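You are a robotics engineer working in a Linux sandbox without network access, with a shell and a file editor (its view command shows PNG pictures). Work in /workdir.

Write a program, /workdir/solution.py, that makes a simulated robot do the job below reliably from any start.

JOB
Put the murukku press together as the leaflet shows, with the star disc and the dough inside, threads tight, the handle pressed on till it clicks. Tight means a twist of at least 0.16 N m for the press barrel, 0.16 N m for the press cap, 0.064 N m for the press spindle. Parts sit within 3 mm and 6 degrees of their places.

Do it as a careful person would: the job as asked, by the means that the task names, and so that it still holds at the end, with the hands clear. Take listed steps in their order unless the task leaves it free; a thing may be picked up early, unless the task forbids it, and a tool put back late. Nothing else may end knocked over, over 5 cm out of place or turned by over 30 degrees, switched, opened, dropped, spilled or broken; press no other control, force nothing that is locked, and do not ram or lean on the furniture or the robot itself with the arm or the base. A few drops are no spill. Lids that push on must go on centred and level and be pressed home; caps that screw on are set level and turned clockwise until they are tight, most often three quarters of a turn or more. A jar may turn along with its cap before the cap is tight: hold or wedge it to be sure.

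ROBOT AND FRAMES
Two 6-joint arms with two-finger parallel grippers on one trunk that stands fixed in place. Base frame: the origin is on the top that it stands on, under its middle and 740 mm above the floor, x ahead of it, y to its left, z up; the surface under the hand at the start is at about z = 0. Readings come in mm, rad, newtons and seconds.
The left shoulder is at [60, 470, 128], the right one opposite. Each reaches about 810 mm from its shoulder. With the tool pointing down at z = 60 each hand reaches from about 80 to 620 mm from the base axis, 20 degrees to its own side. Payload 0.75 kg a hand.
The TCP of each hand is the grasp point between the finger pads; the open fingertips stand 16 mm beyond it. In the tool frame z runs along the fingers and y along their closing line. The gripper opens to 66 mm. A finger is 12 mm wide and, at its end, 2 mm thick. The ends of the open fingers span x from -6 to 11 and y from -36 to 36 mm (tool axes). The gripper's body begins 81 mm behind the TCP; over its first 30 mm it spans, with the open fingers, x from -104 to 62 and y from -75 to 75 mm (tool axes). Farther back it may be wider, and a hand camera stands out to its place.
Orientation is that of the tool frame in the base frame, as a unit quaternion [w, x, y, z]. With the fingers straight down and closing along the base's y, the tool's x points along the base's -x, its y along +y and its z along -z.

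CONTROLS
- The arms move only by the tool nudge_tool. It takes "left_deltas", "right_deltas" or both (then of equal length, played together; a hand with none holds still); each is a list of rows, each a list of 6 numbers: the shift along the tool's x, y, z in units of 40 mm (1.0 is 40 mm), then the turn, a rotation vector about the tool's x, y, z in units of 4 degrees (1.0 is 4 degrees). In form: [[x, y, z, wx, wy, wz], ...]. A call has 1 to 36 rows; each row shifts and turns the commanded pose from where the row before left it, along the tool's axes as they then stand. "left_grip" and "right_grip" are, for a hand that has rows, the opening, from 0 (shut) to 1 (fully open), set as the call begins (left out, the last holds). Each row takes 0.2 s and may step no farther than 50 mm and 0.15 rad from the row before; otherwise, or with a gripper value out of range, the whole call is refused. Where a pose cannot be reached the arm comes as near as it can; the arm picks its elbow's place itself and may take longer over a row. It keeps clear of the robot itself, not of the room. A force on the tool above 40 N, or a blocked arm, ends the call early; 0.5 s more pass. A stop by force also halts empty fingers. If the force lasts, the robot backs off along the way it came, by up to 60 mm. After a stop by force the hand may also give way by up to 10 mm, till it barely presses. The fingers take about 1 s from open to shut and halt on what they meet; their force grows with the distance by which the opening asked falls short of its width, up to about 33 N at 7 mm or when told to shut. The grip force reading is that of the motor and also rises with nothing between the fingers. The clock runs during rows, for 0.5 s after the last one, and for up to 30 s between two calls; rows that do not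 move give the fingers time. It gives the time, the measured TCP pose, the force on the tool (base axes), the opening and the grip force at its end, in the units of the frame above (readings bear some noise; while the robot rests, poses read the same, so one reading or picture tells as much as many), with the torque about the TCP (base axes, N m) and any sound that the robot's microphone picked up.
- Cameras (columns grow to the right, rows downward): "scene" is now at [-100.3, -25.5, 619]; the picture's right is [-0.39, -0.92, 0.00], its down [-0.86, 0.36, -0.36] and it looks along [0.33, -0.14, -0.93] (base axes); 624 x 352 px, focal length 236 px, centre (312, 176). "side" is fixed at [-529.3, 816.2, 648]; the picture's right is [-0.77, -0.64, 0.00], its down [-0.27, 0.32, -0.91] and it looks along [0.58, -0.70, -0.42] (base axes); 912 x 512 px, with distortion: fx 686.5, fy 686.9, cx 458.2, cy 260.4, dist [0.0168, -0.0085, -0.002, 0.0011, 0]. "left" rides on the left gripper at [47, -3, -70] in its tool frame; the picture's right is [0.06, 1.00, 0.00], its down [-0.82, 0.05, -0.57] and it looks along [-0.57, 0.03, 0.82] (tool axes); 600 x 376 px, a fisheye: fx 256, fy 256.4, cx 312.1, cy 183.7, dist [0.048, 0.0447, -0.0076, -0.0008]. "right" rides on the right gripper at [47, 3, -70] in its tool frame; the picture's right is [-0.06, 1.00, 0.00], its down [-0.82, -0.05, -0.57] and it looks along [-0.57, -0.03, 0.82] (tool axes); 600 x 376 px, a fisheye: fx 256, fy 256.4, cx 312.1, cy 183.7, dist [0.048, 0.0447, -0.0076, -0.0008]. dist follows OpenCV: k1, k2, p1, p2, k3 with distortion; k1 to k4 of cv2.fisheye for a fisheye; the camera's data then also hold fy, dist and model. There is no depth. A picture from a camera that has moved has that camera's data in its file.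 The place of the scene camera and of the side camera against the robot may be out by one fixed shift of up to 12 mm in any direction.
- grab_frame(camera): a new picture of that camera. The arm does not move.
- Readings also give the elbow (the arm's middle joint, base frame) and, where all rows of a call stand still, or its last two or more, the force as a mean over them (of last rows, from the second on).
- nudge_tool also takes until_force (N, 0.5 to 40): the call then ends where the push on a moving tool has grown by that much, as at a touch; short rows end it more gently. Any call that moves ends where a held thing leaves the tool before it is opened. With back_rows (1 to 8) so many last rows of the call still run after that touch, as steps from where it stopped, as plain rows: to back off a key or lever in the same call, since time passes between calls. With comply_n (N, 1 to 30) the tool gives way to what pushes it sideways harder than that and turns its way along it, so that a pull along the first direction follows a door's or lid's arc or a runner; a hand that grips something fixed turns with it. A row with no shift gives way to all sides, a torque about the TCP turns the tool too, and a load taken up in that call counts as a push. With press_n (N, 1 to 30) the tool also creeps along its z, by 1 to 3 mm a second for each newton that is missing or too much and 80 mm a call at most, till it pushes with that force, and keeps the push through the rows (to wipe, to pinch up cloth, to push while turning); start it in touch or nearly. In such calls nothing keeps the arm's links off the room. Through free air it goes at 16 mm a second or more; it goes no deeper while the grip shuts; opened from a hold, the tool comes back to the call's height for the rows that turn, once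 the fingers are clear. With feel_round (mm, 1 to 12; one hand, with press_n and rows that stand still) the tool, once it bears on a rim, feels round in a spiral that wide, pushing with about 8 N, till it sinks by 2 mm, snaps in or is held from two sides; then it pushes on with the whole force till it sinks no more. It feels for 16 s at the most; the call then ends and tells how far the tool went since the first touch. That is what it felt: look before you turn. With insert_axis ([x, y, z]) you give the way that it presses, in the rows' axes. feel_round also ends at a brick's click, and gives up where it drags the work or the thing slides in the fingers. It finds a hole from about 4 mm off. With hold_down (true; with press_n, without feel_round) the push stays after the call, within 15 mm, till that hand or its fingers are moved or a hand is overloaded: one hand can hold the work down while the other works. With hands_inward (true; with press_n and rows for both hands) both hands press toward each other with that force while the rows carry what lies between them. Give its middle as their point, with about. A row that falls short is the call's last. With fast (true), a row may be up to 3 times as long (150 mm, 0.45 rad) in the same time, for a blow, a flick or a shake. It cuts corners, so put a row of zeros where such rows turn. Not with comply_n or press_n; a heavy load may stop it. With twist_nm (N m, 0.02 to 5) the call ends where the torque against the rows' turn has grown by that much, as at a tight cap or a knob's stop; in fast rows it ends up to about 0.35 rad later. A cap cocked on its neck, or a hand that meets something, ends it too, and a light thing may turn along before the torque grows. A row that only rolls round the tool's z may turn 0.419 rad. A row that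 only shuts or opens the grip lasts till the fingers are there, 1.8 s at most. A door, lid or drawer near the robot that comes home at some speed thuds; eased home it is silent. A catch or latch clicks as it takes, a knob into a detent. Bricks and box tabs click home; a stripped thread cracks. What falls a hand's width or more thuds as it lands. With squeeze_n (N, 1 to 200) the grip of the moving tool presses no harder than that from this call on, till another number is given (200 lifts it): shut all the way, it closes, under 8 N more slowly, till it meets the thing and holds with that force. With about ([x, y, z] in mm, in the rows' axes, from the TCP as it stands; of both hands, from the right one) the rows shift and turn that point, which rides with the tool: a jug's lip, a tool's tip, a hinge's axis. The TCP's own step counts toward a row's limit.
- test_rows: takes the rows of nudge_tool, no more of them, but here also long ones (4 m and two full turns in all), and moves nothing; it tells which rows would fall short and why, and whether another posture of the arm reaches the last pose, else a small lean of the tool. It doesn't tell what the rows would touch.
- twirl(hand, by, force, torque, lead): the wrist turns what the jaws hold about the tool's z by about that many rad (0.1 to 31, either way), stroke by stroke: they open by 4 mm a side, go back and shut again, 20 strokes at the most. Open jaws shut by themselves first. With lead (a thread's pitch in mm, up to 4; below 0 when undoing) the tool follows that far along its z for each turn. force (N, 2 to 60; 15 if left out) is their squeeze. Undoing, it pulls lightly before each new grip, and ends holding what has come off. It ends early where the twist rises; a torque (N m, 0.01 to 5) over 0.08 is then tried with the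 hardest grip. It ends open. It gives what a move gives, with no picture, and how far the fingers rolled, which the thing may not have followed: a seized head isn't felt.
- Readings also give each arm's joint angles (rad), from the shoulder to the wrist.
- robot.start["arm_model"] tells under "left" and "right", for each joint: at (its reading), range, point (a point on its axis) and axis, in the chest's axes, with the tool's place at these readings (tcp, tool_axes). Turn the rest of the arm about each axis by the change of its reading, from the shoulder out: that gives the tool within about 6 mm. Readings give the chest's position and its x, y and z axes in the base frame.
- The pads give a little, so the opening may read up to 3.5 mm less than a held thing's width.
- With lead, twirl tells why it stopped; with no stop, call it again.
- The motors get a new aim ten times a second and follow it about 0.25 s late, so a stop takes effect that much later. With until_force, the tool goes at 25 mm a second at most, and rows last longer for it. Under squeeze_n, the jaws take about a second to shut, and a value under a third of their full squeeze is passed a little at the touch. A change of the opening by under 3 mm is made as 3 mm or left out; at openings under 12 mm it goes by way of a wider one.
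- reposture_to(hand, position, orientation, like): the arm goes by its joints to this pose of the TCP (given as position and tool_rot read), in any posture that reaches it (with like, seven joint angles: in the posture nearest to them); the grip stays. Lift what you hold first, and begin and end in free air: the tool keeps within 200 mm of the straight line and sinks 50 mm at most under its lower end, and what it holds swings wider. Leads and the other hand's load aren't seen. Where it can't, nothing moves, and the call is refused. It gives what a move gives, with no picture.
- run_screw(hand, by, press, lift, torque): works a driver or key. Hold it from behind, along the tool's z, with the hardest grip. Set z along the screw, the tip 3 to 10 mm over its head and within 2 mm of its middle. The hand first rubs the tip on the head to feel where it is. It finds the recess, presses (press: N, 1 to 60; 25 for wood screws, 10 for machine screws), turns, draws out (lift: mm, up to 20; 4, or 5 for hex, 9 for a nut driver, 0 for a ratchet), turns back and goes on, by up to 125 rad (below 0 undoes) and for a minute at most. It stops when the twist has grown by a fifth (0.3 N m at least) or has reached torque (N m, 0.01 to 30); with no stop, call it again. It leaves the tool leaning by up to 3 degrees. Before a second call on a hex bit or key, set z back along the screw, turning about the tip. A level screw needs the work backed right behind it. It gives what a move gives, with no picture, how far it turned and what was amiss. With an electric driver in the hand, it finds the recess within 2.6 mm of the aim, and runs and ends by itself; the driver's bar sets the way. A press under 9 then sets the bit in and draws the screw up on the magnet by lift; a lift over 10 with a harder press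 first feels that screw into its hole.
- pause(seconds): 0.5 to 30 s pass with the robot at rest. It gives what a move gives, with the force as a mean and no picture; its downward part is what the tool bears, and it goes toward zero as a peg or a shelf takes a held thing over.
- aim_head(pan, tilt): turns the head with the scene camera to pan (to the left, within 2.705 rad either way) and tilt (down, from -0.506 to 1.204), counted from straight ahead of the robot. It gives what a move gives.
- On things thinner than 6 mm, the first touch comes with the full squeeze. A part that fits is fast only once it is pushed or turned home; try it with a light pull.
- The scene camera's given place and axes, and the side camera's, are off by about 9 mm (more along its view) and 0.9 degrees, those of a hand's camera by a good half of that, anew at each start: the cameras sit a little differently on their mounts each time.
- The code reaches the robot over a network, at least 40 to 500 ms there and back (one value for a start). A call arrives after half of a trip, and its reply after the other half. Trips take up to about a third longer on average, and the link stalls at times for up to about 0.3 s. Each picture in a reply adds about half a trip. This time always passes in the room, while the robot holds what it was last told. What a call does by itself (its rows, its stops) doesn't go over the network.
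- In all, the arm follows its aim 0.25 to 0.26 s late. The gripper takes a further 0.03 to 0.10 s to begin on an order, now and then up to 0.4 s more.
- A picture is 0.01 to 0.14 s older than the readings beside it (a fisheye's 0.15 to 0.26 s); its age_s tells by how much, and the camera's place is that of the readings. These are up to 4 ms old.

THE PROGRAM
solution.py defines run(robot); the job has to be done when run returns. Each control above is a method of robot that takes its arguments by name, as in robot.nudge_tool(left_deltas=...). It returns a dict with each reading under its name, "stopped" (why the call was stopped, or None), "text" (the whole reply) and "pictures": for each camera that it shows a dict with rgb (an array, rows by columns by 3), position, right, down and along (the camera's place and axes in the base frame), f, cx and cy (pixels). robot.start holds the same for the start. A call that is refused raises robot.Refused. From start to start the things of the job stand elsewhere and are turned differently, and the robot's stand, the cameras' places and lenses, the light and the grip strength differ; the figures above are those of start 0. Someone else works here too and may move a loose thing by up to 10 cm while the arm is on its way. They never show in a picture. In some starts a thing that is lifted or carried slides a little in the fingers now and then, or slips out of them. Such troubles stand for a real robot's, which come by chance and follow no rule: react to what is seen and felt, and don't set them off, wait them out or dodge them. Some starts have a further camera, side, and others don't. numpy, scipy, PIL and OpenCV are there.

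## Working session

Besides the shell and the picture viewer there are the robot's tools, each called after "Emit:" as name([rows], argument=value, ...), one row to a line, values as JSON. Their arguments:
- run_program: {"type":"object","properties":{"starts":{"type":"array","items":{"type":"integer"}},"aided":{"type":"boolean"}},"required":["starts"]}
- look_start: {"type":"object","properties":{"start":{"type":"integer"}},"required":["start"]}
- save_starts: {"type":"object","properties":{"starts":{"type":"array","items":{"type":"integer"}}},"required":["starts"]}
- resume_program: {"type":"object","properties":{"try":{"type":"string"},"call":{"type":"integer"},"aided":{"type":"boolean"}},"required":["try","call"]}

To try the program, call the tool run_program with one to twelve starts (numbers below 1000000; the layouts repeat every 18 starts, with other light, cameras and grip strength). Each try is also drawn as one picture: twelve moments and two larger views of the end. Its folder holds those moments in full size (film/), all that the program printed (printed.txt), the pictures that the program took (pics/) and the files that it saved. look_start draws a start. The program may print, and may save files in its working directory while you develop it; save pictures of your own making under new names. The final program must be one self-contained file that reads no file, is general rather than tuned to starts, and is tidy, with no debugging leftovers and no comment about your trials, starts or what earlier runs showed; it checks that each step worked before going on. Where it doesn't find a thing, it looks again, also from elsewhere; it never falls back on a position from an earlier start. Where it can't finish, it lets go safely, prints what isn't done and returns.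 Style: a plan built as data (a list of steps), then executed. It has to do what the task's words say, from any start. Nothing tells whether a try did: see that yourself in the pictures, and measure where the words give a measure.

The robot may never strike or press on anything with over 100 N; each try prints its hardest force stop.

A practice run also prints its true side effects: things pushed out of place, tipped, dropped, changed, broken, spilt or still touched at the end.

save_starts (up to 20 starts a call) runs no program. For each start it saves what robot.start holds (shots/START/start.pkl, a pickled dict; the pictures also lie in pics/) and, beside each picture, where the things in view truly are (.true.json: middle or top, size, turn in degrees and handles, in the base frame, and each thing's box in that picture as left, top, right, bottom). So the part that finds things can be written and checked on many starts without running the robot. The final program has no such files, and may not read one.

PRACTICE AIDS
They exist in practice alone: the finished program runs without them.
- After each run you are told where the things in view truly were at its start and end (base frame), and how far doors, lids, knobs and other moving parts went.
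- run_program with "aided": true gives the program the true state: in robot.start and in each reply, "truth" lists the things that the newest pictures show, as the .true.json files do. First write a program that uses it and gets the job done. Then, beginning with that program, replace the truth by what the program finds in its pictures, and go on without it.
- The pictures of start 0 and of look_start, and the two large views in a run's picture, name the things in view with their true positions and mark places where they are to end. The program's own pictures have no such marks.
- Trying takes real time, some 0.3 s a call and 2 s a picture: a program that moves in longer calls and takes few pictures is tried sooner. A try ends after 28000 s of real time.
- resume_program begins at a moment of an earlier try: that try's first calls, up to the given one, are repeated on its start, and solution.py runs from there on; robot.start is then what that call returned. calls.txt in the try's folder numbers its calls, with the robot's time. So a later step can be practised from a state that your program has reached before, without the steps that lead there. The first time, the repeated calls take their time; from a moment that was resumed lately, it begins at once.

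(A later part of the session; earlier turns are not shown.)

```bash
cd /workdir && cat src/60_arm.py
```

```text
# ---------------------------------------------------------------------------------------------
# Motion
# ---------------------------------------------------------------------------------------------

def row(a, b):
    """The nudge_tool row from one commanded pose to the next."""
    step = a.step_to(b)
    return [float(v) for v in np.r_[step[:3] @ a.R / 40, step[3:] @ a.R / (4 * DEG)]]


def eased(length, pace):
    """Shares of a way, row by row, that begin and end gently."""
    count = int(np.ceil(length / pace * np.pi / 2)) + 1
    return (1 - np.cos(np.pi * np.arange(1, count + 1) / count)) / 2


class Arm:
    """Moves one hand to true poses.

    A joint rests off its command by gravity and friction. That lag, after turning up and after
    turning down, is added to the command; what remains is corrected from the readings.
    """

    LAG = np.array([[-5.5, 3, 4, -2, -1.5, -3.5], [5.5, 0, 17, 2, 1.5, 3.5]]) / 1000
    LAG_PER_METRE = np.outer([10, 55], np.eye(6)[1]) / 1000
    STIFFNESS = np.array([43, 265, 227, 10, 37, 10]) * 1000
    LARGE = np.arange(6) < 3

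    def __init__(self, robot, world, side):
        self.robot, self.world, self.side = robot, world, side
        self.hand = world.hands[side]
        self.links = self.hand.links
        self.clockwise = self.links.clockwise
        self.reply = robot.start
        self.choice, self.shunned = None, []     # the pose chosen last, and those that led to trouble
        self.lose_step()

    def lag(self, angles):
        points = self.links.forward(angles)[1]
        return self.LAG + self.LAG_PER_METRE * norm((points[4] - points[1])[:2]) / 1000

    def lose_step(self):
        """The command has been set to the measured pose; the next free moves show it more exactly."""
        self.command = self.links.read - np.clip(0, *self.lag(self.links.read))

    def take_in(self, reply):
        self.reply = reply
        self.world.heard += reply["text"].partition("heard:")[2]
        for hand in self.world.hands.values():
            hand.take_readings(reply)

    def send(self, commands, **options):
        """Play joint commands as rows; tells why they were stopped, if so."""
        poses = [self.links.forward(command)[0] for command in [self.command, *commands]]
        rows, stopped = [row(a, b) for a, b in zip(poses, poses[1:])], None
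        while rows and not stopped:
            self.take_in(self.robot.nudge_tool(**{self.side + "_deltas": rows[:36]}, **options))
            rows, stopped = rows[36:], self.reply["stopped"]
            self.command = commands[len(commands) - len(rows) - 1]
            if stopped:
                self.lose_step()
            elif "out of reach" in self.reply["text"]:
                self.regain_step()
                raise Failed(f"the {self.side} arm fell short")
        if "left the tool" in (stopped or ""):
            self.hand.held_width = np.inf
        if self.hand.lost_hold:
            raise Failed(f"the {self.hand.held.name} slipped out of the {self.side} hand")
        return stopped

    def regain_step(self):
        """Command the arm to where it is."""
        position, orientation, angles = (self.reply[f"{self.side}_{key}"] for key in ("position", "tool_rot", "joint angles"))
        self.command = self.links.read
        with contextlib.suppress(self.robot.Refused):
            self.take_in(self.robot.reposture_to(hand=self.side, position=position, orientation=orientation, like=angles))

    def angles_for(self, pose, near=None):
        """The joint readings at which the tool truly has this pose, or None."""
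        links = self.links
        near = links.read if near is None else near
        angles = links.inverse((pose @ self.hand.own.inv()).shifted(-links.shift), near + links.offsets)
        if angles is None:
            return None
        angles = angles - links.offsets
        inside = (angles > links.limits[:, 0] + 0.05) & (angles < links.limits[:, 1] - 0.05)
        plain = angles[2] > 0.28 and abs(angles[3]) < 2.5 and angles[4] > 0.2
        return angles if inside.all() and plain else None

    def posture_for(self, pose):
        """As angles_for, but whatever the posture is now."""
        guess = self.links.guess(pose.shifted(-self.links.shift))
        return None if guess is None else self.angles_for(pose, guess - self.links.offsets)

    def posture_over(self, point, roll=0.0):
        """Joint readings for the fingers straight down at a point, with a given roll of the wrist."""
        dx, dy = (point - self.links.points[0])[:2]
        angles = self.posture_for(hand_at(point, np.arctan2(dy, dx)))
        return None if angles is None else np.r_[angles[:5], roll]

    def pose_at(self, angles):
        return self.links.forward(angles + self.links.offsets)[0].shifted(self.links.shift) @ self.hand.own

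    def drive(self, path, free=True, **options):
        """Go through a list of joint readings. Unless free, something may hold the tool back."""
        links, commands = self.links, [self.command]
        start = turned_at = links.read
        way = np.zeros(6)
        for angles in path:
            turning = abs(angles - turned_at) > 0.0008
            way[turning] = np.sign(angles - turned_at)[turning]
            turned_at = np.where(turning, angles, turned_at)
            up, down = self.lag(angles)
            commands.append(np.where(way > 0, angles - up, np.where(way < 0, angles - down, commands[-1])))
        if free:
            # Left at the verge of sliding, the large joints would creep on.
            commands += [commands[-1]] * 2 + [np.where(self.LARGE, angles - (up + down) / 2, commands[-1])]
        stopped = self.send(commands[1:], **options)
        if stopped or (free and norm(np.array(self.reply[self.side + "_force"])) > 12):
            raise Failed(f"the {self.side} hand met something")
        if free:
            miss = links.read - path[-1]
            trust = np.where((abs(links.read - start) > 0.03) | (abs(miss) > 0.012), 0.85, 0.6)
            self.command = self.command + miss * trust * (way != 0)

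    def press(self, force, rows=3):
        """Bear down where the tool is, with no push to any side."""
        angles = self.links.read
        (up, down), J = self.lag(angles), self.links.rates(angles)[1]
        wrench = np.r_[self.reply[self.side + "_force"], 1000 * np.array(self.reply[self.side + "_torque"])]
        goal = angles - (up + down) / 2
        goal[1:3] = (self.command + wrench @ J / self.STIFFNESS)[1:3]
        goal[1] += (force > 0 and wrench[2] < 2) * (down - up)[1] / 2
        goal -= force * J[2] / self.STIFFNESS
        rows = max(rows, int(norm(goal - self.command) / 0.03))
        self.send([*np.linspace(self.command, goal, rows + 1)[1:], goal, goal])

    def turn(self, angle, pace, sink=0.0, **options):
        """Roll the tool clockwise and lower it by sink on the way."""
        change = np.zeros(6)
        change[1], change[5] = -sink / self.links.rates(self.links.read)[1][2, 1], self.clockwise * angle
        count = int(np.ceil(abs(angle) / pace))
        return self.send(np.linspace(self.command, self.command + change, count + 1)[1:], **options)

    def flick(self, shift):
        """Dart toward a shift, and come to rest half way."""
        turn = np.linalg.solve(self.links.rates(self.links.read)[1], np.r_[shift, 0, 0, 0])
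        self.drive([self.links.read + share * turn for share in (1, 0.5, 0.5)], free=False, fast=True)

    def slide(self, goal, pace=12, free=True):
        """Go straight to a pose."""
        start = self.hand.pose
        step, path = start.step_to(goal), [self.links.read]
        for share in eased(max(norm(step[:3]), norm(step[3:]) * pace / 0.11), pace):
            path.append(self.angles_for(start.moved(step * share), path[-1]))
            if path[-1] is None:
                raise Failed(f"the {self.side} arm cannot reach {goal.p.round()}")
        self.drive(path[1:], free)

    def settle(self, goal, within=1.0, tip=(0, 0, 0), height=1.5):
        """Bring the tool, or a point that rides with it, to a pose closely. Gives the miss."""
        for attempt in range(9):
            pose = self.hand.pose
            step, lever = pose.step_to(goal), pose.R @ tip
            miss = step[:3] + np.cross(step[3:], lever)
            slack = 1 + attempt / 4
            coarse = (abs(miss[2]) > height * slack or norm(miss[:2]) > 3.5 * slack
                      or norm(step[3:5]) > 1.2 * DEG * slack or abs(miss[:2] @ pose.R[:2, 2]) > within * slack)
            turned = abs(step[5]) > 1.2 * DEG
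            if attempt == 8 or not (coarse or turned or norm(miss[:2]) > within):
                return miss
            # The large joints stick, so the wrist takes over what is too fine for them.
            J = self.links.rates(self.links.read + self.links.offsets)[1]
            J[:3] += np.cross(J[3:].T, lever).T
            weights = np.array([1, 1, 0.7, 40, 40, 20])
            J, wanted = J * weights[:, None], np.r_[miss, step[3:]] * weights
            turn = np.linalg.solve(J.T @ J + np.eye(6), J.T @ wanted)
            used = abs(turn) > np.array([3, 3, 3, 0, 0, 12]) / 1000
            used &= coarse | ~self.LARGE
            turn[:] = 0
            turn[used] = np.linalg.solve(J[:, used].T @ J[:, used] + np.eye(used.sum()), J[:, used].T @ wanted)
            self.drive([self.links.read + turn * share for share in eased(norm(miss), 6)])

    def reach(self, goal, within=1.0, pace=12, **tolerances):
        self.slide(goal, pace)
        return self.settle(goal, within, **tolerances)

    def grip(self, width, squeeze=200):
        self.send([self.command], **{self.side + "_grip": min(width / 66, 1.0), "squeeze_n": squeeze})
        self.send([self.command] * 2)
        return self.hand.width

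    def gaps(self, angles, obstacles, width=None):
        """Distances of hand, forearm and load from the table and from each obstacle."""
        hand, pose = self.hand, self.pose_at(angles)
        points = pose @ hand_shape(round(hand.width if width is None else width)).surface
        joints = self.links.forward(angles + self.links.offsets)[1] + self.links.shift
        forearm = np.linspace(joints[2], joints[4], 10)[:, None] + 35 * np.vstack([np.eye(3), -np.eye(3)])
        points = np.vstack([points, *forearm])
        if hand.held:
            points = np.vstack([points, pose @ hand.held.own @ hand.held.shape.surface])
        return np.array([points[:, 2].min()] + [shape.gap(at.local(points)) for shape, at in obstacles])

    def strain(self, angles, roll=None):
        """A cost for a posture with the wrist wrung, nearly straight, or far from a given roll."""
        rolled = angles[5]
        return (3 * abs(angles[3]) + 40 * max(0.5 - angles[4], angles[4] - 2.0, 0) + 200 * max(abs(rolled) - 2.92, 0)
                + (2 * abs(rolled) + abs(rolled - self.links.read[5]) if roll is None else 3 * abs(rolled - roll)))

    def choose(self, options, but=(), width=lambda key: None, roll=None, penalty=lambda key: 0):
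        """Of some options, each a list of tool poses, the key of that with most room and least strain."""
        obstacles, best, chosen = self.world.obstacles(self.hand, but), np.inf, None
        for key in sorted(options, key=penalty):
            if penalty(key) > best:
                break
            postures = [self.posture_for(pose) for pose in options[key]]
            if all(angles is not None for angles in postures):
                gaps = np.min([self.gaps(angles, obstacles, width(key)) for angles in postures], axis=0)
                steps = [options[key][0].step_to(pose) for pose in self.shunned]
                cost = (penalty(key) + self.strain(postures[0], roll) + (np.maximum(25 - gaps, 0) ** 2).sum() / 12
                        + 20 * sum(norm(step[:3]) < 8 and norm(step[3:]) < 20 * DEG for step in steps))
                if gaps[0] > -2 and gaps[1:].min() > 0.5 and cost < best:
                    best, chosen = cost, key
        if chosen is None:
            raise Failed(f"no room for the {self.side} hand")
        self.choice = options[chosen][0]
        return chosen

    def shun_choice(self):
        if self.choice:
            self.shunned.append(self.choice)
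        self.choice = None

    def has_room(self, pose, room):
        angles = self.posture_for(pose)
        return angles is not None and self.gaps(angles, self.world.obstacles(self.hand)).min() > room

    def between(self, a, b):
        """Joint readings row by row from a to b."""
        poses = [self.links.forward(a + (b - a) * share)[0] for share in np.linspace(0, 1, 5)]
        steps = np.array([p.step_to(q) for p, q in zip(poses, poses[1:])])
        length = 4 * max(norm(steps[:, :3]).max() / 32, norm(steps[:, 3:]).max() / 0.125)
        return [a + (b - a) * share for share in eased(length, 1)]

    def travel(self, goal, margin=15):
        """Go to a pose, or to joint readings, by the shortest route that keeps clear of everything."""
        goal = self.posture_for(goal) if isinstance(goal, Pose) else goal
        if goal is None:
            raise Failed(f"the {self.side} arm does not reach so far")
        obstacles, start = self.world.obstacles(self.hand), self.links.read

        nodes = {("start", 0): start, ("goal", 0): goal}
        for (end, _), angles in list(nodes.items()):
            pose = self.pose_at(angles)
            nodes |= {(end, rise): self.angles_for(pose.raised(rise), angles) for rise in (25, 55, 90, 130, 180)}
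            if pose.tilt < 160 * DEG:
                nodes |= {(end, -back): self.angles_for(drawn_back(pose, back), angles) for back in (50, 110)}
        for x, y, z in itertools.product((-40, 130, 220), (130, 250), (170, 260)):
            nodes["via", x, y, z] = self.posture_over(np.array([x, SIDE[self.side] * y, z]), (start[5] + goal[5]) / 2)
        places = {key: self.pose_at(angles).p for key, angles in nodes.items() if angles is not None}
        ups, downs, vias = ([key for key in places if key[0] == kind] for kind in ("start", "goal", "via"))
        routes = [list(dict.fromkeys([("start", 0), up, *via, down, ("goal", 0)]))
                  for up in ups for down in downs for via in [()] + [(v,) for v in vias]]
        routes.sort(key=lambda route: sum(norm(places[a] - places[b]) + 30 for a, b in zip(route, route[1:])))
        ends = {key: self.gaps(nodes[key], obstacles).min() for key in (("start", 0), ("goal", 0))}

        @functools.lru_cache(maxsize=None)
        def lack(a, b):
            """How much a leg comes nearer than it should; close to a tight end less is asked."""
            worst = 0.0
            for angles in self.between(nodes[a], nodes[b])[::-1]:
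                place = self.pose_at(angles).p
                asked = min([margin] + [gap - 2 + 0.2 * norm(place - places[key]) for key, gap in ends.items()])
                worst = max(worst, asked - self.gaps(angles, obstacles).min())
                if worst > 0.6 * margin:
                    break
            return worst

        for allowed in (0, 0.3 * margin, 0.6 * margin):
            for route in routes:
                legs = list(zip(route, route[1:]))
                if all(lack(a, b) <= allowed for a, b in legs):
                    return self.drive([angles for a, b in legs for angles in self.between(nodes[a], nodes[b])])
        raise Failed(f"no clear way for the {self.side} hand to {places['goal', 0].round()}")
```

```bash
cd /workdir && sed -n 1,470p src/70_job.py
```

```text
# ---------------------------------------------------------------------------------------------
# Skills
# ---------------------------------------------------------------------------------------------

class Part(typing.NamedTuple):
    """How a part is handled. Heights in the press are those of its underside over the table."""

    side: str           # the hand that fetches it, if it can
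    grasp: float        # height of the TCP over its underside
    width: float
    squeeze: float
    lift: float         # straight up, to get it off where it stands
    support: str        # what it goes into or onto
    entry: float        # height at which it meets the support
    inside: float       # height below which it has surely gone in
    rest: float         # height at which it is let go, or begins to turn
    home: float         # height at the end
    turns: float = 0    # of its thread, till it is tight
    twist: float = 0    # N m that it is tightened with


PARTS = {
    "ring": Part("right", 19, 60, 200, 15, "", 0, 0, 0, 0),
    "disc": Part("left", 10, 49, 15, 18, "ring", 23, 23, 23, 4),
    "barrel": Part("left", 95, 50, 200, 15, "ring", 15, 13, 11, 7, 2, 0.25),
    "dough": Part("left", 72, 36, 4, 20, "barrel", 112, 108, 59, 7),
    "piston": Part("right", 36, 14, 25, 15, "barrel", 112, 108, 81, 77),
    "cap": Part("right", 18, 58, 200, 15, "barrel", 112, 109, 106, 102, 2, 0.25),
    "spindle": Part("right", 86, 22, 200, 40, "cap", 128, 123.3, 121, 109, 3, 0.11),
    "handle": Part("right", 24, 17, 200, 28, "spindle", 210, 205, 199, 197),
}
# A part that has toppled is taken at one of these heights on its axis, where it has the width given.
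WAISTS = {"ring": {2: 60}, "disc": {1.5: 49}, "barrel": {50: 50, 25: 50, 80: 50}, "dough": {32: 36, 20: 36},
          "piston": {9: 42}, "cap": {7.5: 58}, "spindle": {80: 22, 55: 7, 20: 7}, "handle": {6: 17}}
# These go so high on the press that a level hand can set them on; the others change hands to be righted.
SET_SIDEWAYS = "spindle", "handle"
UNFIT = 100
YAWS = np.arange(-180, 180, 15) * DEG
WOUND = 2.9     # the wrist rolls this far to either side
CARRIED = 60    # lifted so far, a part clears all the low things on the table
BACK = Pose((-25, 0, 0))    # from there the hand's camera sees past what the fingers hold
PAD = Pose((3.8, 0, 0))     # the middle of the fingers' width


def bearings(thing):
    """The yaws, in a part's axes, at which the fingers can close on it."""
    play = {"ring": 35, "handle": 5}.get(thing.name, 180) * DEG
    return [yaw for yaw in YAWS if abs(wrap(yaw, np.pi)) < play]


def square(grasp):
    """Whether a tool pose in a part's axes points straight along the part."""
    return grasp.tilt > 165 * DEG


def crosswise(grasp):
    return grasp.tilt < 135 * DEG


def opening_for(width):
    return min(width + 26, 2.4 * width, 66)


def counter_grasps(thing, given, width):
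    """The square grasps on a part that leave room for a hand which holds it at given, with some width."""
    part, giver = PARTS[thing.name], hand_shape(round(width))
    taker = hand_shape(round(opening_for(part.width)))
    takes = [hand_at(part.grasp * EZ, yaw) for yaw in bearings(thing)]
    gaps = [min(giver.gap(given.local(take @ taker.surface)), taker.gap(take.local(given @ giver.surface)))
            for take in takes]
    return [takes[i] for i in np.argsort(gaps)[::-1][:4] if gaps[i] > 5]


def awkwardness(thing, grasp, width):
    """A cost for holding a part so; from UNFIT on it cannot be brought to its place with that hold."""
    if not crosswise(grasp):
        return 25 * (not square(grasp)) + 0.3 * abs(wrap(grasp.yaw, np.pi)) / DEG * (thing.name == "ring")
    if thing.name not in SET_SIDEWAYS:
        return 10 * abs(grasp.R[2, 2]) + UNFIT * (not counter_grasps(thing, grasp, width + 6))
    # The camera has to end up over the hand, and the hand must not point upward.
    low = PARTS[thing.name].grasp - grasp.p[2]
    return 30 * abs(grasp.R[2, 2]) + low / 2 + UNFIT * (grasp.R[2, 0] < 0 or grasp.R[2, 2] > 0.25 or low > 45)


def withdrawn(pose, distance):
    return drawn_back(pose, distance).raised(0.3 * distance)


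def wedges():
    """Poses of the shut left fingers 1.5 mm before a wing, in the ring's axes, and their gaps to SWEEP."""
    fingers, face = Shape(0, hand_shape(0).solids[:6]), lattice(np.linspace(36, 62, 8), [-4], [2, 8, 14, 20])
    for yaw, lean, roll in itertools.product((135, 150, 165, 180, 195), (44, 48), (-90, 90)):
        R = hand_at((0, 0, 0), yaw * DEG, lean * DEG).R @ rot(roll * DEG * EZ)
        pose = Pose((50, -4, 8) - R @ (3, 0, 16), R)
        while fingers.distance(pose.local(face)).min() < 1.5:
            pose = pose.shifted(-0.5 * EY)
        gap = SWEEP.gap(pose.raised(-107) @ hand_shape(0).surface)
        if gap > 4:
            yield pose, gap
            yield upright((0, 0, 0), np.pi) @ pose, gap


# The room that a hand needs to roll all the way round, with z up from its TCP.
SWEEP = Shape(0, [Tube(0, norm(np.maximum(abs(box.low), abs(box.high))[:2]), -box.high[2], -box.low[2])
                  for box in hand_shape(62).solids])
WEDGES = list(wedges())


class Job:
    """The skills that the plan calls on. Each can be called again after it has failed."""

    def __init__(self, robot):
        self.robot, self.world = robot, World(robot.start)
        self.arms = {side: Arm(robot, self.world, side) for side in SIDE}
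        self.left, self.right, self.ring = self.arms["left"], self.arms["right"], self.world["ring"]
        self.wedged = None      # the left tool's pose in the ring's axes, while it holds the ring
        self.turned = {}        # how far each part that sits on its thread has been turned
        self.origins = {}       # where each part was taken from
        self.pictures = {}      # the newest one of each camera
        self.taps_left = 7      # to bring the dough to the barrel's middle

    @property
    def press(self):
        return self.world.group(self.ring)

    def other(self, arm):
        return self.left if arm is self.right else self.right

    def holder(self, thing):
        return next((arm for arm in self.arms.values() if arm.hand.held is thing), None)

    def in_press(self, thing):
        return self.ring.pose.inv() @ thing.pose

    # Looking

    def look(self, camera, *sought, data=None):
        """Take a picture into the belief; gives the things that it confirms."""
        data = data or self.robot.grab_frame(camera=camera)["pictures"][camera]
        self.pictures[camera] = picture = self.world.develop(camera, data)
        self.world.take_stock(picture)
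        return self.world.update(picture, sought)

    def watch(self, arm, thing):
        """Look with a hand's camera; the thing has to be about where it was thought to be."""
        before, thing.missed = thing.pose, False
        seen = self.look(arm.side, thing)
        if thing.missed or norm(thing.pose.p - before.p) > 20 or thing.pose.R[:, 2] @ before.R[:, 2] < 0.8:
            raise Failed(f"the {thing.name} is not where it was")
        return thing in seen

    def survey(self):
        """Find the things, and learn the arms' errors from a few views of them."""
        self.look("scene", data=self.robot.start["pictures"]["scene"])
        for arm in self.arms.values():
            self.park(arm)
            self.look(arm.side)
        self.look("scene")
        for arm in (self.right, self.left):
            self.make_way(arm)
            self.go_near(arm, [(170, 130, 190)], (100, 120, 140))
            self.look(arm.side)

    def lookouts(self, thing):
        """Moves to one place after another from which a thing might be seen; yields the camera to use."""
        arms = sorted(self.arms.values(), key=lambda arm: arm.side != PARTS[thing.name].side)
        x, y, _ = thing.middle if thing.base else (150, 0, 0)
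        for place in (None, (170, 130, 190), (90, 260, 230), (250, 280, 230)):
            for arm, yaws in itertools.product(arms, ((60, 90, 120), (-120, -90, -60))):
                try:
                    self.make_way(arm)
                    self.go_near(arm, [place or (x, SIDE[arm.side] * y, 160)], yaws, 0)
                except Failed:
                    continue
                yield arm.side
            with contextlib.suppress(Failed):
                self.withdraw()
            thing.fallen = self.world.group(thing) == [thing] and not (self.left.hand.held or self.right.hand.held)
            yield "scene"

    def find(self, thing):
        """Look for a thing, from more and more places, until it is seen."""
        if thing.base is None or thing.missed:
            self.look("scene")
        cameras = self.lookouts(thing)
        while True:
            if thing.base and thing.fallen and not thing.missed:
                self.examine(thing)
            if thing.base and not thing.missed:
                return
            camera = next(cameras, None)
            if camera is None:
                raise Failed(f"the {thing.name} is nowhere to be seen")
            self.look(camera, thing)
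            if thing.missed and thing.parent is self.world.belief:
                self.world.seek_again(thing, self.pictures[camera], 400)

    def examine(self, thing):
        """Tell from close by how a part lies that may have fallen; it counts as missed if it is not there."""
        height = max(95, SHAPES[thing.name].height + 45)
        for _ in range(2):
            x, y, _ = thing.middle
            poses = [hand_at((x, y, height + rise), yaw, pitch * DEG)
                     for yaw in YAWS[::2] for rise, pitch in ((0, 0), (50, 0), (30, -25), (30, 25))]
            try:
                arm, pose = self.choose_arm(thing, {pose: [pose] for pose in poses}, width=lambda _: 66,
                                            penalty=lambda pose: pose.p[2] / 2 + 60 * (np.pi - pose.tilt))
            except Failed:
                return
            arm.grip(66)
            arm.travel(pose)
            self.look(arm.side)
            thing.missed = not self.world.seek_again(thing, self.pictures[arm.side], 200)
            if thing.missed or norm(thing.middle[:2] - (x, y)) < 40:
                break
        thing.fallen = thing.missed or thing.pose.tilt > 3 * DEG

    # Getting about

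    def go_near(self, arm, places, yaws, within=25):
        """Go to one of some places, which are given for the left hand and mirrored for the right one."""
        sign = SIDE[arm.side]
        poses = [hand_at((x, sign * y, z), -sign * yaw * DEG) for x, y, z in places for yaw in yaws]
        if min(norm(pose.p - arm.hand.pose.p) for pose in poses) > within:
            arm.travel(arm.choose({pose: [pose] for pose in poses}))

    def park(self, arm):
        if arm is self.left:
            self.unwedge()
        self.go_near(arm, [(150, 270, 230), (200, 330, 230)], (70, 100))

    def make_way(self, arm):
        """Free an arm for other work; the other one parks, unless it holds the ring."""
        if arm is self.left:
            self.unwedge()
            self.park(self.right)
        elif not self.wedged:
            self.park(self.left)

    def back_off(self, arm):
        """Draw back, or rise with a load, until the hand is in free air."""
        for _ in range(5):
            if arm.gaps(arm.links.read, self.world.obstacles(arm.hand)).min() > 15:
                break
            pose = arm.hand.pose
            arm.slide(pose.raised(20) if arm.hand.held else drawn_back(pose, 20), free=False)

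    def choose_arm(self, thing, options, **terms):
        """The arm that can best take up one of some options near a part, and the key of that option."""
        for arm in sorted(self.arms.values(), key=lambda arm: arm.side != PARTS[thing.name].side):
            if any(arm.posture_for(poses[-1]) is not None for poses in options.values()):
                self.make_way(arm)
                with contextlib.suppress(Failed):
                    return arm, arm.choose(options, **terms)
        raise Failed(f"neither hand can get at the {thing.name}")

    # Fetching and putting down

    def grasps(self, thing):
        """The tool poses, in a part's axes, that it can be taken with, and its width at each."""
        part, rest = PARTS[thing.name], thing.shape.rest
        if rest.tilt == 0:
            return {hand_at(part.grasp * EZ, yaw, pitch * DEG): part.width
                    for yaw in bearings(thing) for pitch in (0, 25, -25)}
        yaws = bearings(thing) if rest.tilt > 175 * DEG else np.array([0, np.pi]) + np.pi / 2 * (thing.name == "handle")
        return {rest.inv() @ hand_at(rest @ (height * EZ), yaw, pitch * DEG) @ PAD.inv(): width
                for height, width in WAISTS[thing.name].items() for yaw in yaws for pitch in (0, 15, -15, 30, -30)}

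    def over_ground(self, pose, opening):
        """How far a tool has to draw back for its fingertips to clear the ground."""
        tips = pose @ lattice([-5, 11], np.outer([1, -1], [opening / 2 - 8, opening / 2, opening / 2 + 6]).ravel(), [16])
        return max((self.world.ground(tips) + 1 - tips[:, 2]).max() / max(-pose.R[2, 2], 0.1), 0)

    def choose_grasp(self, thing):
        """The arm that can best take a part, the width it takes, and its pose at any distance from the grasp."""
        widths, most = self.grasps(thing), 8 if thing.name == "disc" else 15

        def shortfall(grasp):
            return self.over_ground(levelled(thing.pose @ grasp), opening_for(widths[grasp]))

        def goal(grasp, distance):
            return drawn_back(levelled(thing.pose @ grasp), distance + shortfall(grasp))

        costs = {grasp: awkwardness(thing, grasp, width) + 150 * abs((thing.pose @ grasp).R[2, 1]) + 2 * shortfall(grasp)
                 for grasp, width in widths.items() if shortfall(grasp) < most}
        options = {grasp: [goal(grasp, 0), goal(grasp, 45), goal(grasp, 0).raised(PARTS[thing.name].lift + 15)]
                   for grasp in costs}
        arm, grasp = self.choose_arm(thing, options, but=[thing], penalty=costs.get,
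                                     width=lambda grasp: opening_for(widths[grasp]))
        return arm, widths[grasp], functools.partial(goal, grasp)

    def fetch(self, thing):
        """Have a part held so that it can be put into the press. Gives the arm that holds it."""
        arm = self.holder(thing) or self.pick_up(thing)
        if awkwardness(thing, thing.own.inv(), arm.hand.width) >= UNFIT:
            self.put_aside(arm)
            raise Failed(f"the {thing.name} has to be taken another way")
        return self.hand_over(arm) if crosswise(thing.own) and thing.name not in SET_SIDEWAYS else arm

    def close_in(self, arm, thing, goal, short=0):
        """Bring the open fingers round a part, looking at it on the way."""
        arm.travel(goal(45))
        thing.unsettle(4, 3)
        seen = self.watch(arm, thing)
        arm.reach(goal(22), 1.5, height=3)
        thing.unsettle(1)
        if not (self.watch(arm, thing) or seen):
            thing.missed = True
            raise Failed(f"the {thing.name} cannot be made out")
        arm.reach(goal(short), pace=8)
        thing.unsettle(1)
        self.watch(arm, thing)
        arm.settle(goal(short))

    def pick_up(self, thing):
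        self.look("scene")
        self.find(thing)
        arm, width, goal = self.choose_grasp(thing)
        arm.grip(opening_for(width))
        overview = goal(150 - goal(0).p[2])
        if goal(0).p[2] < 80 and arm.has_room(overview, 15):
            arm.travel(overview)
            self.watch(arm, thing)
        flat = thing.name == "disc" and thing.pose.p[2] < self.world.ground(circle(30, 0) + thing.pose.p).max() + 6
        self.close_in(arm, thing, goal, 3 * flat)
        if flat:
            arm.slide(goal(-2), 3, free=False)
            arm.press(1)
        self.origins[thing] = thing.pose
        self.take_hold(arm, thing, width)
        clear = arm.hand.pose.raised(CARRIED)
        arm.slide(clear if arm.has_room(clear, 12) else arm.hand.pose.raised(PARTS[thing.name].lift), 10)
        self.look(arm.side)
        return arm

    def take_hold(self, arm, thing, width):
        opening = arm.hand.width
        if abs(arm.grip(0, PARTS[thing.name].squeeze) - width + 1) > 4:
            arm.grip(opening)
            raise Failed(f"the fingers missed the {thing.name}")
        if giver := self.holder(thing):
            giver.hand.release()
        arm.hand.hold(thing)

    def let_go(self, arm, opening=None):
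        thing = arm.hand.release()
        arm.grip(opening or arm.hand.width + 9)
        return thing

    def meeting(self, giver, taker):
        """A pose in free air for the giver's load, and the grasp that the taker can then make on it."""
        thing, random = giver.hand.held, np.random.default_rng(len(giver.shunned))
        given = thing.own.inv()
        takes = counter_grasps(thing, given, giver.hand.width + 6)
        if not takes:
            raise Failed(f"the {thing.name} cannot be handed over")
        turns = Rotation.random(3000, random).as_matrix()
        fingers = np.stack([turns @ given.R[:, 2], -turns[:, :, 2]], 1)
        inward = np.outer([-SIDE[giver.side], -SIDE[taker.side]], 0.5 * EY) - EZ
        turns = turns[np.argsort((norm(fingers - inward) ** 2).sum(1))[:400]]
        options, costs = {}, {}
        for R, p in zip(turns, random.uniform((70, -100, 140), (240, 100, 280), (len(turns), 3))):
            place = Pose(p - R @ thing.shape.middle, R)
            for take in takes:
                angles = taker.posture_for(place @ take)
                if angles is not None and taker.posture_for(drawn_back(place @ take, 60)) is not None:
                    options[place, take] = [place @ given, drawn_back(place @ given, 60)]
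                    gaps = taker.gaps(angles, self.world.standing())
                    costs[place, take] = taker.strain(angles) + (np.maximum(40 - gaps, 0) ** 2).sum() / 4
        return giver.choose(options, penalty=costs.get)

    def hand_over(self, giver):
        """Pass a part that was picked up toppled to the other hand, which takes it the proper way."""
        thing, taker = giver.hand.held, self.other(giver)
        width = PARTS[thing.name].width
        self.park(taker)
        taker.grip(opening_for(width))
        place, take = self.meeting(giver, taker)
        giver.travel(place @ thing.own.inv())
        self.look(giver.side)
        giver.hand.hold(giver.hand.release())
        giver.hand.loosen(spread(3, tilt=1.5))
        self.close_in(taker, thing, lambda distance: drawn_back(thing.pose @ take, distance))
        self.take_hold(taker, thing, width)
        giver.grip(giver.hand.width + 14)
        giver.slide(drawn_back(giver.hand.pose, 60), 8)
        self.make_way(taker)
        self.look(taker.side)
        return taker

    def put_down(self, arm, place, roll=None):
        """Set what the hand holds down at a place outside the press."""
        thing = arm.hand.held
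        lift, pivot = PARTS[thing.name].lift, place @ thing.shape.middle

        def goal(rise, yaw):
            return upright(pivot + rise * EZ, yaw) @ place.shifted(-pivot) @ thing.own.inv()

        under = [other for other in self.world.known() if other.shape.distance(other.pose.local(place.p[None])) < 17]
        yaws = (0, np.pi) if SHAPES[thing.name].period else YAWS
        yaw = arm.choose({yaw: [goal(0, yaw), goal(lift, yaw)] for yaw in yaws}, under, roll=roll)
        arm.travel(goal(lift, yaw))
        self.look(arm.side)
        arm.reach(goal(lift - 8, yaw), tip=thing.own.p)
        arm.slide(goal(0, yaw), 4, free=False)
        arm.press(2)
        arm.press(0)
        pose = thing.pose
        self.let_go(arm)
        thing.put(upright((*pose.p[:2], place.p[2]), pose.yaw), spread(5, 0.3, 0.2, 4 * bool(thing.shape.period)))
        thing.as_found = True
        arm.slide(drawn_back(arm.hand.pose, 30), 8)
        if place.tilt > 5 * DEG:
            self.lose(thing)
        else:
            self.watch(arm, thing)

    def put_aside(self, arm):
        """Put what a hand holds back on its holder, or else on a free spot of the table."""
        thing, around = arm.hand.held, self.world.obstacles(arm.hand)
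        origin = self.origins[thing]
        places = [origin] if origin.p[2] > 8 and origin.tilt < 5 * DEG else []
        rest = origin.shifted(-origin.p * (1, 1, 0)) if crosswise(thing.own) else upright((0, 0, 0), origin.yaw)
        spots = lattice(np.arange(20, 280, 20), SIDE[arm.side] * np.arange(-40, 320, 20), [0])
        room = np.min([shape.distance(at.local(spots + 5 * EZ)) for shape, at in around], axis=0)
        places += [rest.shifted(spot) for spot in spots[np.argsort(-room)[:6]]]
        for place in places:
            if arm.hand.held and not arm.hand.lost_hold:
                with contextlib.suppress(Failed):
                    self.put_down(arm, place, roll=np.pi / 2)

    # Finding room for the work

    def suits(self, place, room, drifts=(-35, -18, 0)):
        """Whether both hands can work on a press at a place, also after the ring has drifted round."""
        for arm, height in ((self.left, 206), (self.right, 256)):
            beyond = place.p + 1.6 * room * unit((place.p - arm.links.points[0]) * (1, 1, 0))
            if arm.posture_over(beyond + height * EZ) is None:
                return False
        around = self.world.standing(self.press + [self.world["barrel"]])
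        swept = np.vstack([place.raised(height) @ SWEEP.surface for height in (103, 225)])
        return (all(shape.gap(at.local(swept)) > room for shape, at in around)
                and all(self.wedge_pose(place @ upright((0, 0, 0), turn * DEG), room) for turn in drifts))

    def make_room(self):
        """Leave the ring where it is if it can be worked on there, else move it no more than needed."""
        ring = self.ring
        if not self.holder(ring):
            self.find(ring)
        if ring.parent is self.world.belief and not ring.fallen and self.suits(ring.pose, 9):
            return
        now, around = ring.pose, self.world.standing([ring])
        needs = np.vstack([ring.shape.surface, circle(45, 5), circle(55, 40)])
        hands = [hand_at(PARTS["ring"].grasp * EZ, yaw) @ hand_shape(66).surface for yaw in (0, np.pi)]
        steps = sorted(lattice(*[np.arange(-150, 151, 10)] * 2, [0, -15, 15, -30, 30, 45, 60]), key=norm)
        for demands, (dx, dy, turn) in itertools.product(((15,), (8,), (8, [0]), (4, [])), steps):
            place = upright((now.p[0] + dx, now.p[1] + dy, 0), now.yaw + turn * DEG)
            if all(all(shape.gap(at.local(place @ points)) > 10 for shape, at in around)
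                   for points in (needs, *hands)) and self.suits(place, *demands):
                return self.put_down(self.fetch(ring), place)
        raise Failed("no place for the ring that both hands reach")

    # Putting parts into the press

    def step_aside(self, arm, pose, support):
        """The level step from a pose, in the tool's axes, after which its camera sees the support past the load."""
        thing = arm.hand.held

        def shown(shift):
            tool = pose.shifted(shift)
```

```bash
cd /workdir && sed -n 470,930p src/70_job.py
```

```text
            tool = pose.shifted(shift)
            blockers = [(thing.shape, tool @ thing.own)] + [(member.shape, member.pose) for member in self.press]
            camera = types.SimpleNamespace(pose=tool @ arm.hand.camera.own)
            sight = Sight(support, self.pictures[arm.side], camera, blockers)
            return sight.coverage * len(sight.X) * sight.pixel * (1 - norm(shift) / 120)

        if square(thing.own):
            return BACK @ Pose((0, 28 * (thing.name == "handle"), 0))
        return Pose(max(upright((0, 0, 0), pose.yaw) @ lattice([0, 25, 50, -25], [0, 28], [0]), key=shown) @ pose.R)

    def bring(self, arm, thing):
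        """Hold a part just over its place. Gives the tool's pose for any height of the part."""
        part, ring = PARTS[thing.name], self.ring
        support, long = self.world[part.support], thing.name == "handle"
        self.look("scene")
        self.find(ring)

        def goal(height, yaw):
            return upright((*support.top[:2], ring.pose.p[2] + height), yaw + ring.pose.yaw * long) @ thing.own.inv()

        def lookout(yaw):
            return goal(part.entry + 22, yaw) @ aside

        aside = self.step_aside(arm, goal(part.entry + 22, 0), support)
        yaw = arm.choose({yaw: [goal(part.rest, yaw), lookout(yaw), goal(part.entry + 14, yaw)] for yaw in YAWS},
                         self.press, penalty=lambda yaw: 100 * (long and abs(wrap(yaw, np.pi)) > DEG),
                         roll=-WOUND * arm.clockwise if part.turns and self.can_turn(arm) else None)
        arm.travel(lookout(yaw))
        ring.unsettle(2, 2)
        seen = self.watch(arm, support)
        arm.reach(goal(part.entry + 12, yaw), 1.3, tip=thing.own.p, height=2.5)
        if support not in self.look(arm.side) and not seen:
            raise Failed(f"the {support.name} cannot be made out")
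        arm.reach(goal(part.entry + 3, yaw), pace=5, tip=thing.own.p)
        self.look(arm.side)
        arm.settle(goal(part.entry + 3, yaw), tip=thing.own.p)
        return lambda height: goal(height, yaw)

    def can_turn(self, arm):
        """Whether an arm can turn what it holds by rolling its wrist."""
        return arm is self.right and arm.hand.held.own.tilt > 172 * DEG

    def due_height(self, thing):
        """Where a part should sit in the press, going by how far it has been turned."""
        part = PARTS[thing.name]
        share = min(self.turned.get(thing, 0) / (2 * np.pi * part.turns), 1) if part.turns else 1
        return part.rest + share * (part.home - part.rest)

    def expect_in_press(self, thing, play):
        place = upright(self.due_height(thing) * EZ, self.in_press(thing).yaw)
        thing.put(place, spread(play, play, play, 2 * bool(thing.shape.period)), self.ring)
        thing.enclosed = thing.name == "disc"
        self.ring.unsettle(3.5, 6)

    def check_depth(self, arm, thing):
        self.ring.unsettle(1.5, 1)
        self.look(arm.side)
        if self.in_press(thing).p[2] > PARTS[thing.name].inside or thing.pose.tilt > 4 * DEG:
            raise Failed(f"the {thing.name} did not go in")

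    def views_into_press(self, thing):
        """Look down on a part in the press from two sides; yields each picture and what it confirms."""
        part = PARTS[thing.name]
        arm = min(self.arms.values(), key=lambda arm: norm(arm.hand.pose.p - thing.top - 60 * EZ))
        height = max(part.entry + 45, part.home + thing.shape.height + 22)
        first = arm.hand.pose.yaw
        for yaws in (first + np.array([0, -0.5, 0.5]), first + np.array([2, -2, 1.3, -1.3])):
            back = Pose() if thing.name == "disc" else BACK
            poses = [hand_at(self.ring.pose @ (height * EZ), yaw) @ back for yaw in yaws]
            arm.travel(arm.choose({pose: [pose] for pose in poses}, roll=arm.links.read[5]))
            seen = self.look(arm.side, self.ring)
            yield self.pictures[arm.side], seen

    def star_offset(self, picture):
        """How far off the ring's axis a picture shows the star, were the disc lying flat."""
        points = lattice(*[spaced(-14, 14, 0.5)] * 2, [PARTS["disc"].home + 3])
        points = points[norm(points[:, :2]) < 14]
        pixels = picture.project(self.world.camera(picture).pose.local(self.ring.pose @ points))
        hole = picture.sample(picture.material("yellow|brass|bright"), pixels) < 0.5
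        return norm(points[hole, :2].mean(0)) if 0.04 < hole.mean() < 0.35 else np.inf

    def sits(self, thing):
        """Whether a part that has been let go shows where it should be in the press."""
        views, height = self.views_into_press(thing), self.due_height(thing)
        if thing.name == "disc":
            return all(self.star_offset(picture) < 2 for picture, _ in views)
        play = 7 if thing.name in ("dough", "piston") else 3
        return any(thing in seen and abs(self.in_press(thing).p[2] - height) < play for _, seen in views)

    def inspect(self, thing):
        if not self.sits(thing):
            raise Failed(f"the {thing.name} does not sit in its place")

    def put_in(self, name):
        """Lower a loose part into the press as far as the fingers allow, and let it go."""
        part, thing = PARTS[name], self.world[name]
        if thing.parent is not self.ring:
            arm = self.fetch(thing)
            goal = self.bring(arm, thing)
            height = part.rest
            if not square(thing.own):
                fingers = thing.own.local(hand_shape(0).surface)
                height = self.world[part.support].shape.height + PARTS[part.support].home + 2
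                height -= fingers[norm(fingers[:, :2]) < 40, 2].min()
            if part.inside < part.entry:
                arm.slide(goal(part.entry - 10), 4, free=False)
                self.check_depth(arm, thing)
            arm.slide(goal(height), 6, free=False)
            arm.press(0)
            self.let_go(arm)
            self.expect_in_press(thing, 2.5)
            arm.slide(arm.hand.pose.raised(max(part.entry - height, 0) + 25))
        self.inspect(thing)
        thing.enclosed = True

    def dough_offset(self):
        """How far the dough stands off the barrel's axis, going by the dark bevel round its top."""
        shifts = lattice(*[spaced(-4.5, 4.5, 0.25)] * 2, [0])
        shifts, barrel, contrast = shifts[norm(shifts) < 4.5], self.world["barrel"], 0
        for picture, _ in self.views_into_press(self.world["dough"]):
            eye, feet = self.world.camera(picture).pose, barrel.top - barrel.shape.height * EZ + shifts[:, None]
            for light, dark, height in ((14.2, 15.6, 70), (19.4, 18, 66)):
                pixels = [picture.project(eye.local(feet + circle(radius, height, 48))) for radius in (light, dark)]
                tones = [np.log(4 + picture.sample(picture.tones[..., 0], at)) for at in pixels]
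                contrast += np.tanh(5 * (tones[0] - tones[1])).mean(1)
        return shifts[np.argmax(contrast)]

    def tap(self, offset):
        """Reach down round the barrel and tap it toward the dough, which lags behind. Then push it back."""
        barrel, around = self.world["barrel"], self.world.standing(self.press)
        toward, length = np.arctan2(offset[1], offset[0]), 45 + 3 * norm(offset)

        def goal(key, shift, rise=0):
            way, facing, pitch = key
            return hand_at(barrel.pose @ ((41 + rise) * EZ) + shift * heading(way), way + facing, pitch)

        def clear(way):
            swept = np.vstack([self.ring.pose.shifted(s * heading(way)) @ self.ring.shape.surface for s in (-5, 8, 18)])
            return all(shape.gap(at.local(swept)) > 0 for shape, at in around)

        ways = filter(clear, toward + np.array([0, 20, -20, 40, -40]) * DEG)
        keys = itertools.product(ways, (np.pi / 2, -np.pi / 2), (10 * DEG, 25 * DEG))
        options = {key: [goal(key, -12), goal(key, 24), goal(key, 0, 92)] for key in keys}
        arm, key = self.choose_arm(self.world["dough"], options, but=self.press, width=lambda _: 66,
                                   penalty=lambda key: 60 * abs(key[0] - toward))
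        arm.grip(66)
        arm.travel(goal(key, 0, 92))
        self.watch(arm, barrel)
        arm.settle(goal(key, 0, 92), 2, height=4)
        arm.slide(goal(key, 0))
        self.ring.unsettle(5, 4)
        arm.slide(goal(key, -12), 5, free=False)
        arm.flick(length * heading(key[0]))
        for shift, rise, pace in ((-12, 0, 5), (0, 0, 8), (0, 92, 12)):
            arm.slide(goal(key, shift, rise), pace, free=False)

    def centre_dough(self):
        """The dough has some play in the barrel, and may have landed against its wall."""
        while self.taps_left:
            self.taps_left -= 1
            offset = self.dough_offset()
            if norm(offset) < 2:
                return
            self.tap(offset)
        print("The dough may stand off the barrel's middle.")

    def set_on(self, name):
        """Set a part level on its thread or peg. A hand that can turn it keeps hold of it."""
        part, thing = PARTS[name], self.world[name]
        if thing not in self.turned:
            arm = self.fetch(thing)
            goal = self.bring(arm, thing)
            self.world.heard = ""
            arm.slide(goal(part.rest), 4, free=False)
            arm.press(4)
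            arm.press(4)
            self.check_depth(arm, thing)
            self.turned[thing] = 0.0
            if not self.can_turn(arm):
                self.leave(arm)

    def leave(self, arm):
        """Let go of a part that sits on its thread or peg, and rise clear of it."""
        arm.press(0)
        thing = arm.hand.held
        part, slanting = PARTS[thing.name], not square(thing.own)
        self.let_go(arm, None if slanting else 66)
        self.expect_in_press(thing, 0.3)
        pose = arm.hand.pose
        arm.slide(drawn_back(pose, 50) if slanting else pose.raised(thing.shape.height + 20 - part.grasp), 8)

    # Screwing

    def wedge_pose(self, place, least=2):
        """Where, in the ring's axes, the shut left fingers best keep a wing from turning clockwise."""
        arm, rated = self.left, {}
        obstacles = self.world.standing(self.press + [self.world["barrel"]])
        for pose, gap in WEDGES:
            points = np.vstack([withdrawn(place @ pose, back) @ hand_shape(0).surface for back in (0, 40)])
            room = min(shape.gap(at.local(points)) for shape, at in obstacles)
            angles = arm.posture_for(place @ pose) if room > least else None
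            if angles is not None and arm.posture_for(withdrawn(place @ pose, 40)) is not None:
                rated[pose] = min(room / 2, gap) - 20 * max(0.6 - angles[4], 0)
        return max(rated, key=rated.get, default=None)

    def wedge(self):
        """Have the left fingers stand before a wing of the ring, if there is room for them."""
        arm, ring = self.left, self.ring
        off = norm((ring.pose @ self.wedged).p - arm.hand.pose.p) if self.wedged else np.inf
        if off > 15:
            self.unwedge()
            pose = self.wedge_pose(ring.pose)
            if pose is None:
                return self.park(arm)
            arm.grip(0, 10)
            arm.travel(withdrawn(ring.pose @ pose, 40))
            ring.unsettle(2, 5)
            self.watch(arm, ring)
            self.wedged = pose.shifted(4 * unit(np.cross(EZ, pose.p)))
            arm.reach(withdrawn(ring.pose @ pose, 15), 1.5, height=2)
            self.watch(arm, ring)
            arm.reach(ring.pose @ pose, 2, pace=6)
        if off > 5:
            arm.reach(ring.pose @ self.wedged, 1.5, pace=6)

    def unwedge(self):
        if self.wedged:
            self.wedged, pose = None, self.left.hand.pose
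            aside = 8 * unit(np.cross(pose.p - self.ring.pose.p, EZ))
            self.left.slide(withdrawn(pose, 40).shifted(aside), free=False)

    def grip_in_press(self, thing, roll):
        """Take a centred grip from above on a part in the press, at about a given roll of the wrist."""
        arm, grasp = self.right, PARTS[thing.name].grasp

        def along(yaw):
            return yaw + wrap(thing.pose.yaw - yaw, np.pi) * bool(thing.shape.period)

        if arm.hand.width < 64:
            arm.grip(66)
        angles = arm.posture_over(thing.top + 20 * EZ, roll)
        if angles is not None:
            yaw = arm.pose_at(angles).yaw
            angles[5] -= (along(yaw) - yaw) * arm.clockwise
        arm.travel(angles)
        self.watch(arm, thing)
        yaw = along(arm.hand.pose.yaw)
        arm.settle(hand_at(thing.top + 20 * EZ, yaw), 1.5, height=3)
        arm.reach(hand_at(thing.pose @ (grasp * EZ), yaw), 1.3, pace=6)
        self.take_hold(arm, thing, PARTS[thing.name].width)

    def stroke(self, thing):
        """Turn the held part as far as the wrist goes. Tells if the full twist was met."""
        arm, part = self.right, PARTS[thing.name]
        needed, resisted = 2 * np.pi * part.turns, False
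        while (room := WOUND - arm.links.read[5] * arm.clockwise) > 0.1:
            # Unwedged, the ring is held by the table's friction. Pressing also slackens the wrist.
            arm.press(4 if self.wedged else 16)
            start, loose = arm.links.read[5], needed - 0.45 - self.turned[thing]
            slow = resisted or loose < 0.15
            angle = min(room, 1.25 if slow else loose)
            stopped = arm.turn(angle, 0.035 if slow else 0.15, (part.rest - part.home) * angle / needed,
                               twist_nm=part.twist if slow else part.twist / 2)
            self.turned[thing] += (arm.links.read[5] - start) * arm.clockwise
            if stopped and "torque" not in stopped:
                raise Failed("the right hand met something")
            if stopped and slow:
                return True
            resisted = bool(stopped)
        return False

    def tighten(self, name):
        """Turn a part down its thread, stroke by stroke, while the left hand holds the ring."""
        arm, part, thing = self.right, PARTS[name], self.world[name]
        needed = 2 * np.pi * part.turns
        self.set_on(name)
        while self.turned[thing] < needed + 2.5 * np.pi:
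            if self.wedged:
                self.look("left")
            self.wedge()
            if arm.hand.held is None:
                self.grip_in_press(thing, -WOUND * arm.clockwise)
            tight = self.stroke(thing)
            if tight and self.turned[thing] < needed - 0.7:
                break
            self.leave(arm)
            if tight:
                return
        self.take_off(thing)
        raise Failed(f"the {name} did not take its thread")

    def take_off(self, thing):
        """Undo a part that jams or spins idly, and lift it off its thread."""
        arm, part = self.right, PARTS[thing.name]
        left = min(self.turned[thing], 2 * np.pi * part.turns) + 0.5
        while left > 0.1:
            if arm.hand.held:
                self.leave(arm)
            self.grip_in_press(thing, WOUND * arm.clockwise)
            angle = min(left, 2 * WOUND)
            arm.turn(-angle, 0.15, (part.home - part.rest) * angle / (2 * np.pi * part.turns))
            left -= angle
            self.turned[thing] = max(left - 0.5, 0)
        del self.turned[thing]
        arm.slide(arm.hand.pose.raised(part.entry - part.rest + 12), 4, free=False)

    # The handle

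    def push(self, forces):
        """Bear down harder and harder. Tells if something was heard to snap home."""
        for force in forces:
            if "snap" not in self.world.heard:
                self.right.press(force)
        return "snap" in self.world.heard

    def press_home(self, name):
        """Press the handle on, in line with the ring's wings, till it clicks."""
        arm, thing = self.right, self.world[name]
        self.set_on(name)
        if "snap" not in self.world.heard:
            self.wedge()
            if arm.hand.held is None:
                self.grip_in_press(thing, 0)
            for _ in range(3):
                self.look("left")
                skew = wrap(self.in_press(thing).yaw, np.pi)
                if abs(skew) > 2 * DEG and "snap" not in self.world.heard:
                    arm.turn(skew, max(abs(skew) / 8, 0.02))
                    self.look("right")
                else:
                    break
            self.push((7, 10, 13))
        if arm.hand.held:
            self.leave(arm)
        if "snap" not in self.world.heard:
            # The bar would slide through the grip, so the shut fingertips do the rest.
            def goal(rise, yaw):
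                return hand_at(thing.top + (16 + rise) * EZ, thing.pose.yaw + yaw) @ PAD.inv()

            yaw = arm.choose({yaw: [goal(12, yaw)] for yaw in (np.pi / 2, -np.pi / 2)}, self.press, lambda _: 0)
            arm.slide(Pose(goal(12, yaw).p, arm.hand.pose.R))
            arm.travel(goal(12, yaw))
            self.watch(arm, thing)
            arm.grip(0)
            arm.reach(goal(4, yaw), pace=5)
            arm.slide(goal(-1, yaw), 3, free=False)
            snapped = self.push((5, 10, 15, 19, 23, 27, 31, 35))
            arm.press(0)
            arm.slide(arm.hand.pose.raised(15), 6)
            arm.grip(66)
            if not snapped:
                raise Failed(f"the {name} did not click")
        thing.loosen(spread(0.5, 1.5, 1, 3))
        self.inspect(thing)

    # Ending, and getting over trouble

    def withdraw(self):
        for arm in (self.right, self.left):
            self.park(arm)

    def lose(self, thing):
        """A part has to be sought, and may lie anyhow."""
        x, y, _ = middle = thing.middle
        thing.put(upright((x, y, self.world.ground(middle[None])[0]), thing.pose.yaw), spread(6, 6, 3))
        thing.as_found = thing.missed = thing.fallen = True
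        thing.enclosed = False
        self.turned.pop(thing, None)

    def note_drop(self, arm):
        """A part that slipped out over the press may have fallen into its place."""
        thing = arm.hand.release()
        part = PARTS[thing.name]
        if part.support and norm(self.in_press(thing).p[:2]) < 25:
            self.expect_in_press(thing, 1.5)
            if part.turns or thing.name == "handle":
                self.turned.setdefault(thing, 0.0)
            arm.grip(66)
            self.back_off(arm)
            if self.sits(thing):
                return
        self.lose(thing)
        arm.grip(66)

    def recover(self, afresh):
        """Get both hands into free air and see how things stand; afresh, a held part is put down too."""
        for arm in self.arms.values():
            arm.shun_choice()
            if arm.hand.lost_hold:
                self.note_drop(arm)
            elif arm.hand.held in self.turned:
                self.leave(arm)
        self.unwedge()
        for arm in sorted(self.arms.values(), key=lambda arm: bool(arm.hand.held)):
            self.back_off(arm)
        self.look("scene")
        for arm in self.arms.values():
            if afresh and (thing := arm.hand.held):
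                self.make_way(arm)
                self.put_aside(arm)
                thing.fallen = not arm.hand.held

    def give_up(self):
        """Put down whatever is still held, and take the hands away."""
        for arm in self.arms.values():
            with contextlib.suppress(Failed, self.robot.Refused):
                if arm.hand.held:
                    self.put_aside(arm)
                self.park(arm)


# ---------------------------------------------------------------------------------------------
# The plan
# ---------------------------------------------------------------------------------------------

PLAN = [
    ("find the parts", Job.survey),
    ("stand the ring where both hands reach it", Job.make_room),
    ("lay the star disc into the ring", Job.put_in, "disc"),
    ("set the barrel into the ring", Job.set_on, "barrel"),
    ("tighten the barrel", Job.tighten, "barrel"),
    ("put the dough into the barrel", Job.put_in, "dough"),
    ("have the dough stand in the middle", Job.centre_dough),
    ("put the piston onto the dough", Job.put_in, "piston"),
    ("set the cap onto the barrel", Job.set_on, "cap"),
    ("tighten the cap", Job.tighten, "cap"),
    ("set the spindle into the cap", Job.set_on, "spindle"),
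    ("tighten the spindle", Job.tighten, "spindle"),
    ("set the handle onto the spindle", Job.set_on, "handle"),
    ("press the handle on till it clicks", Job.press_home, "handle"),
    ("take the hands away", Job.withdraw),
]
ATTEMPTS = 10


def carry_out(job, title, skill, *arguments):
    """Do one step of the plan, trying again after trouble. Tells if it was done."""
    for attempt in range(1, ATTEMPTS + 1):
        try:
            skill(job, *arguments)
            return True
        except (Failed, job.robot.Refused) as trouble:
            print(f"{title}: {trouble}")
            with contextlib.suppress(Failed, job.robot.Refused):
                job.recover(afresh=attempt % 4 == 0)
    return False


def run(robot):
    job = Job(robot)
    for number, step in enumerate(PLAN):
        if not carry_out(job, *step):
            job.give_up()
            print("Not done:", "; ".join(title for title, *_ in PLAN[number:]))
            return
    print("The press is assembled.")
```

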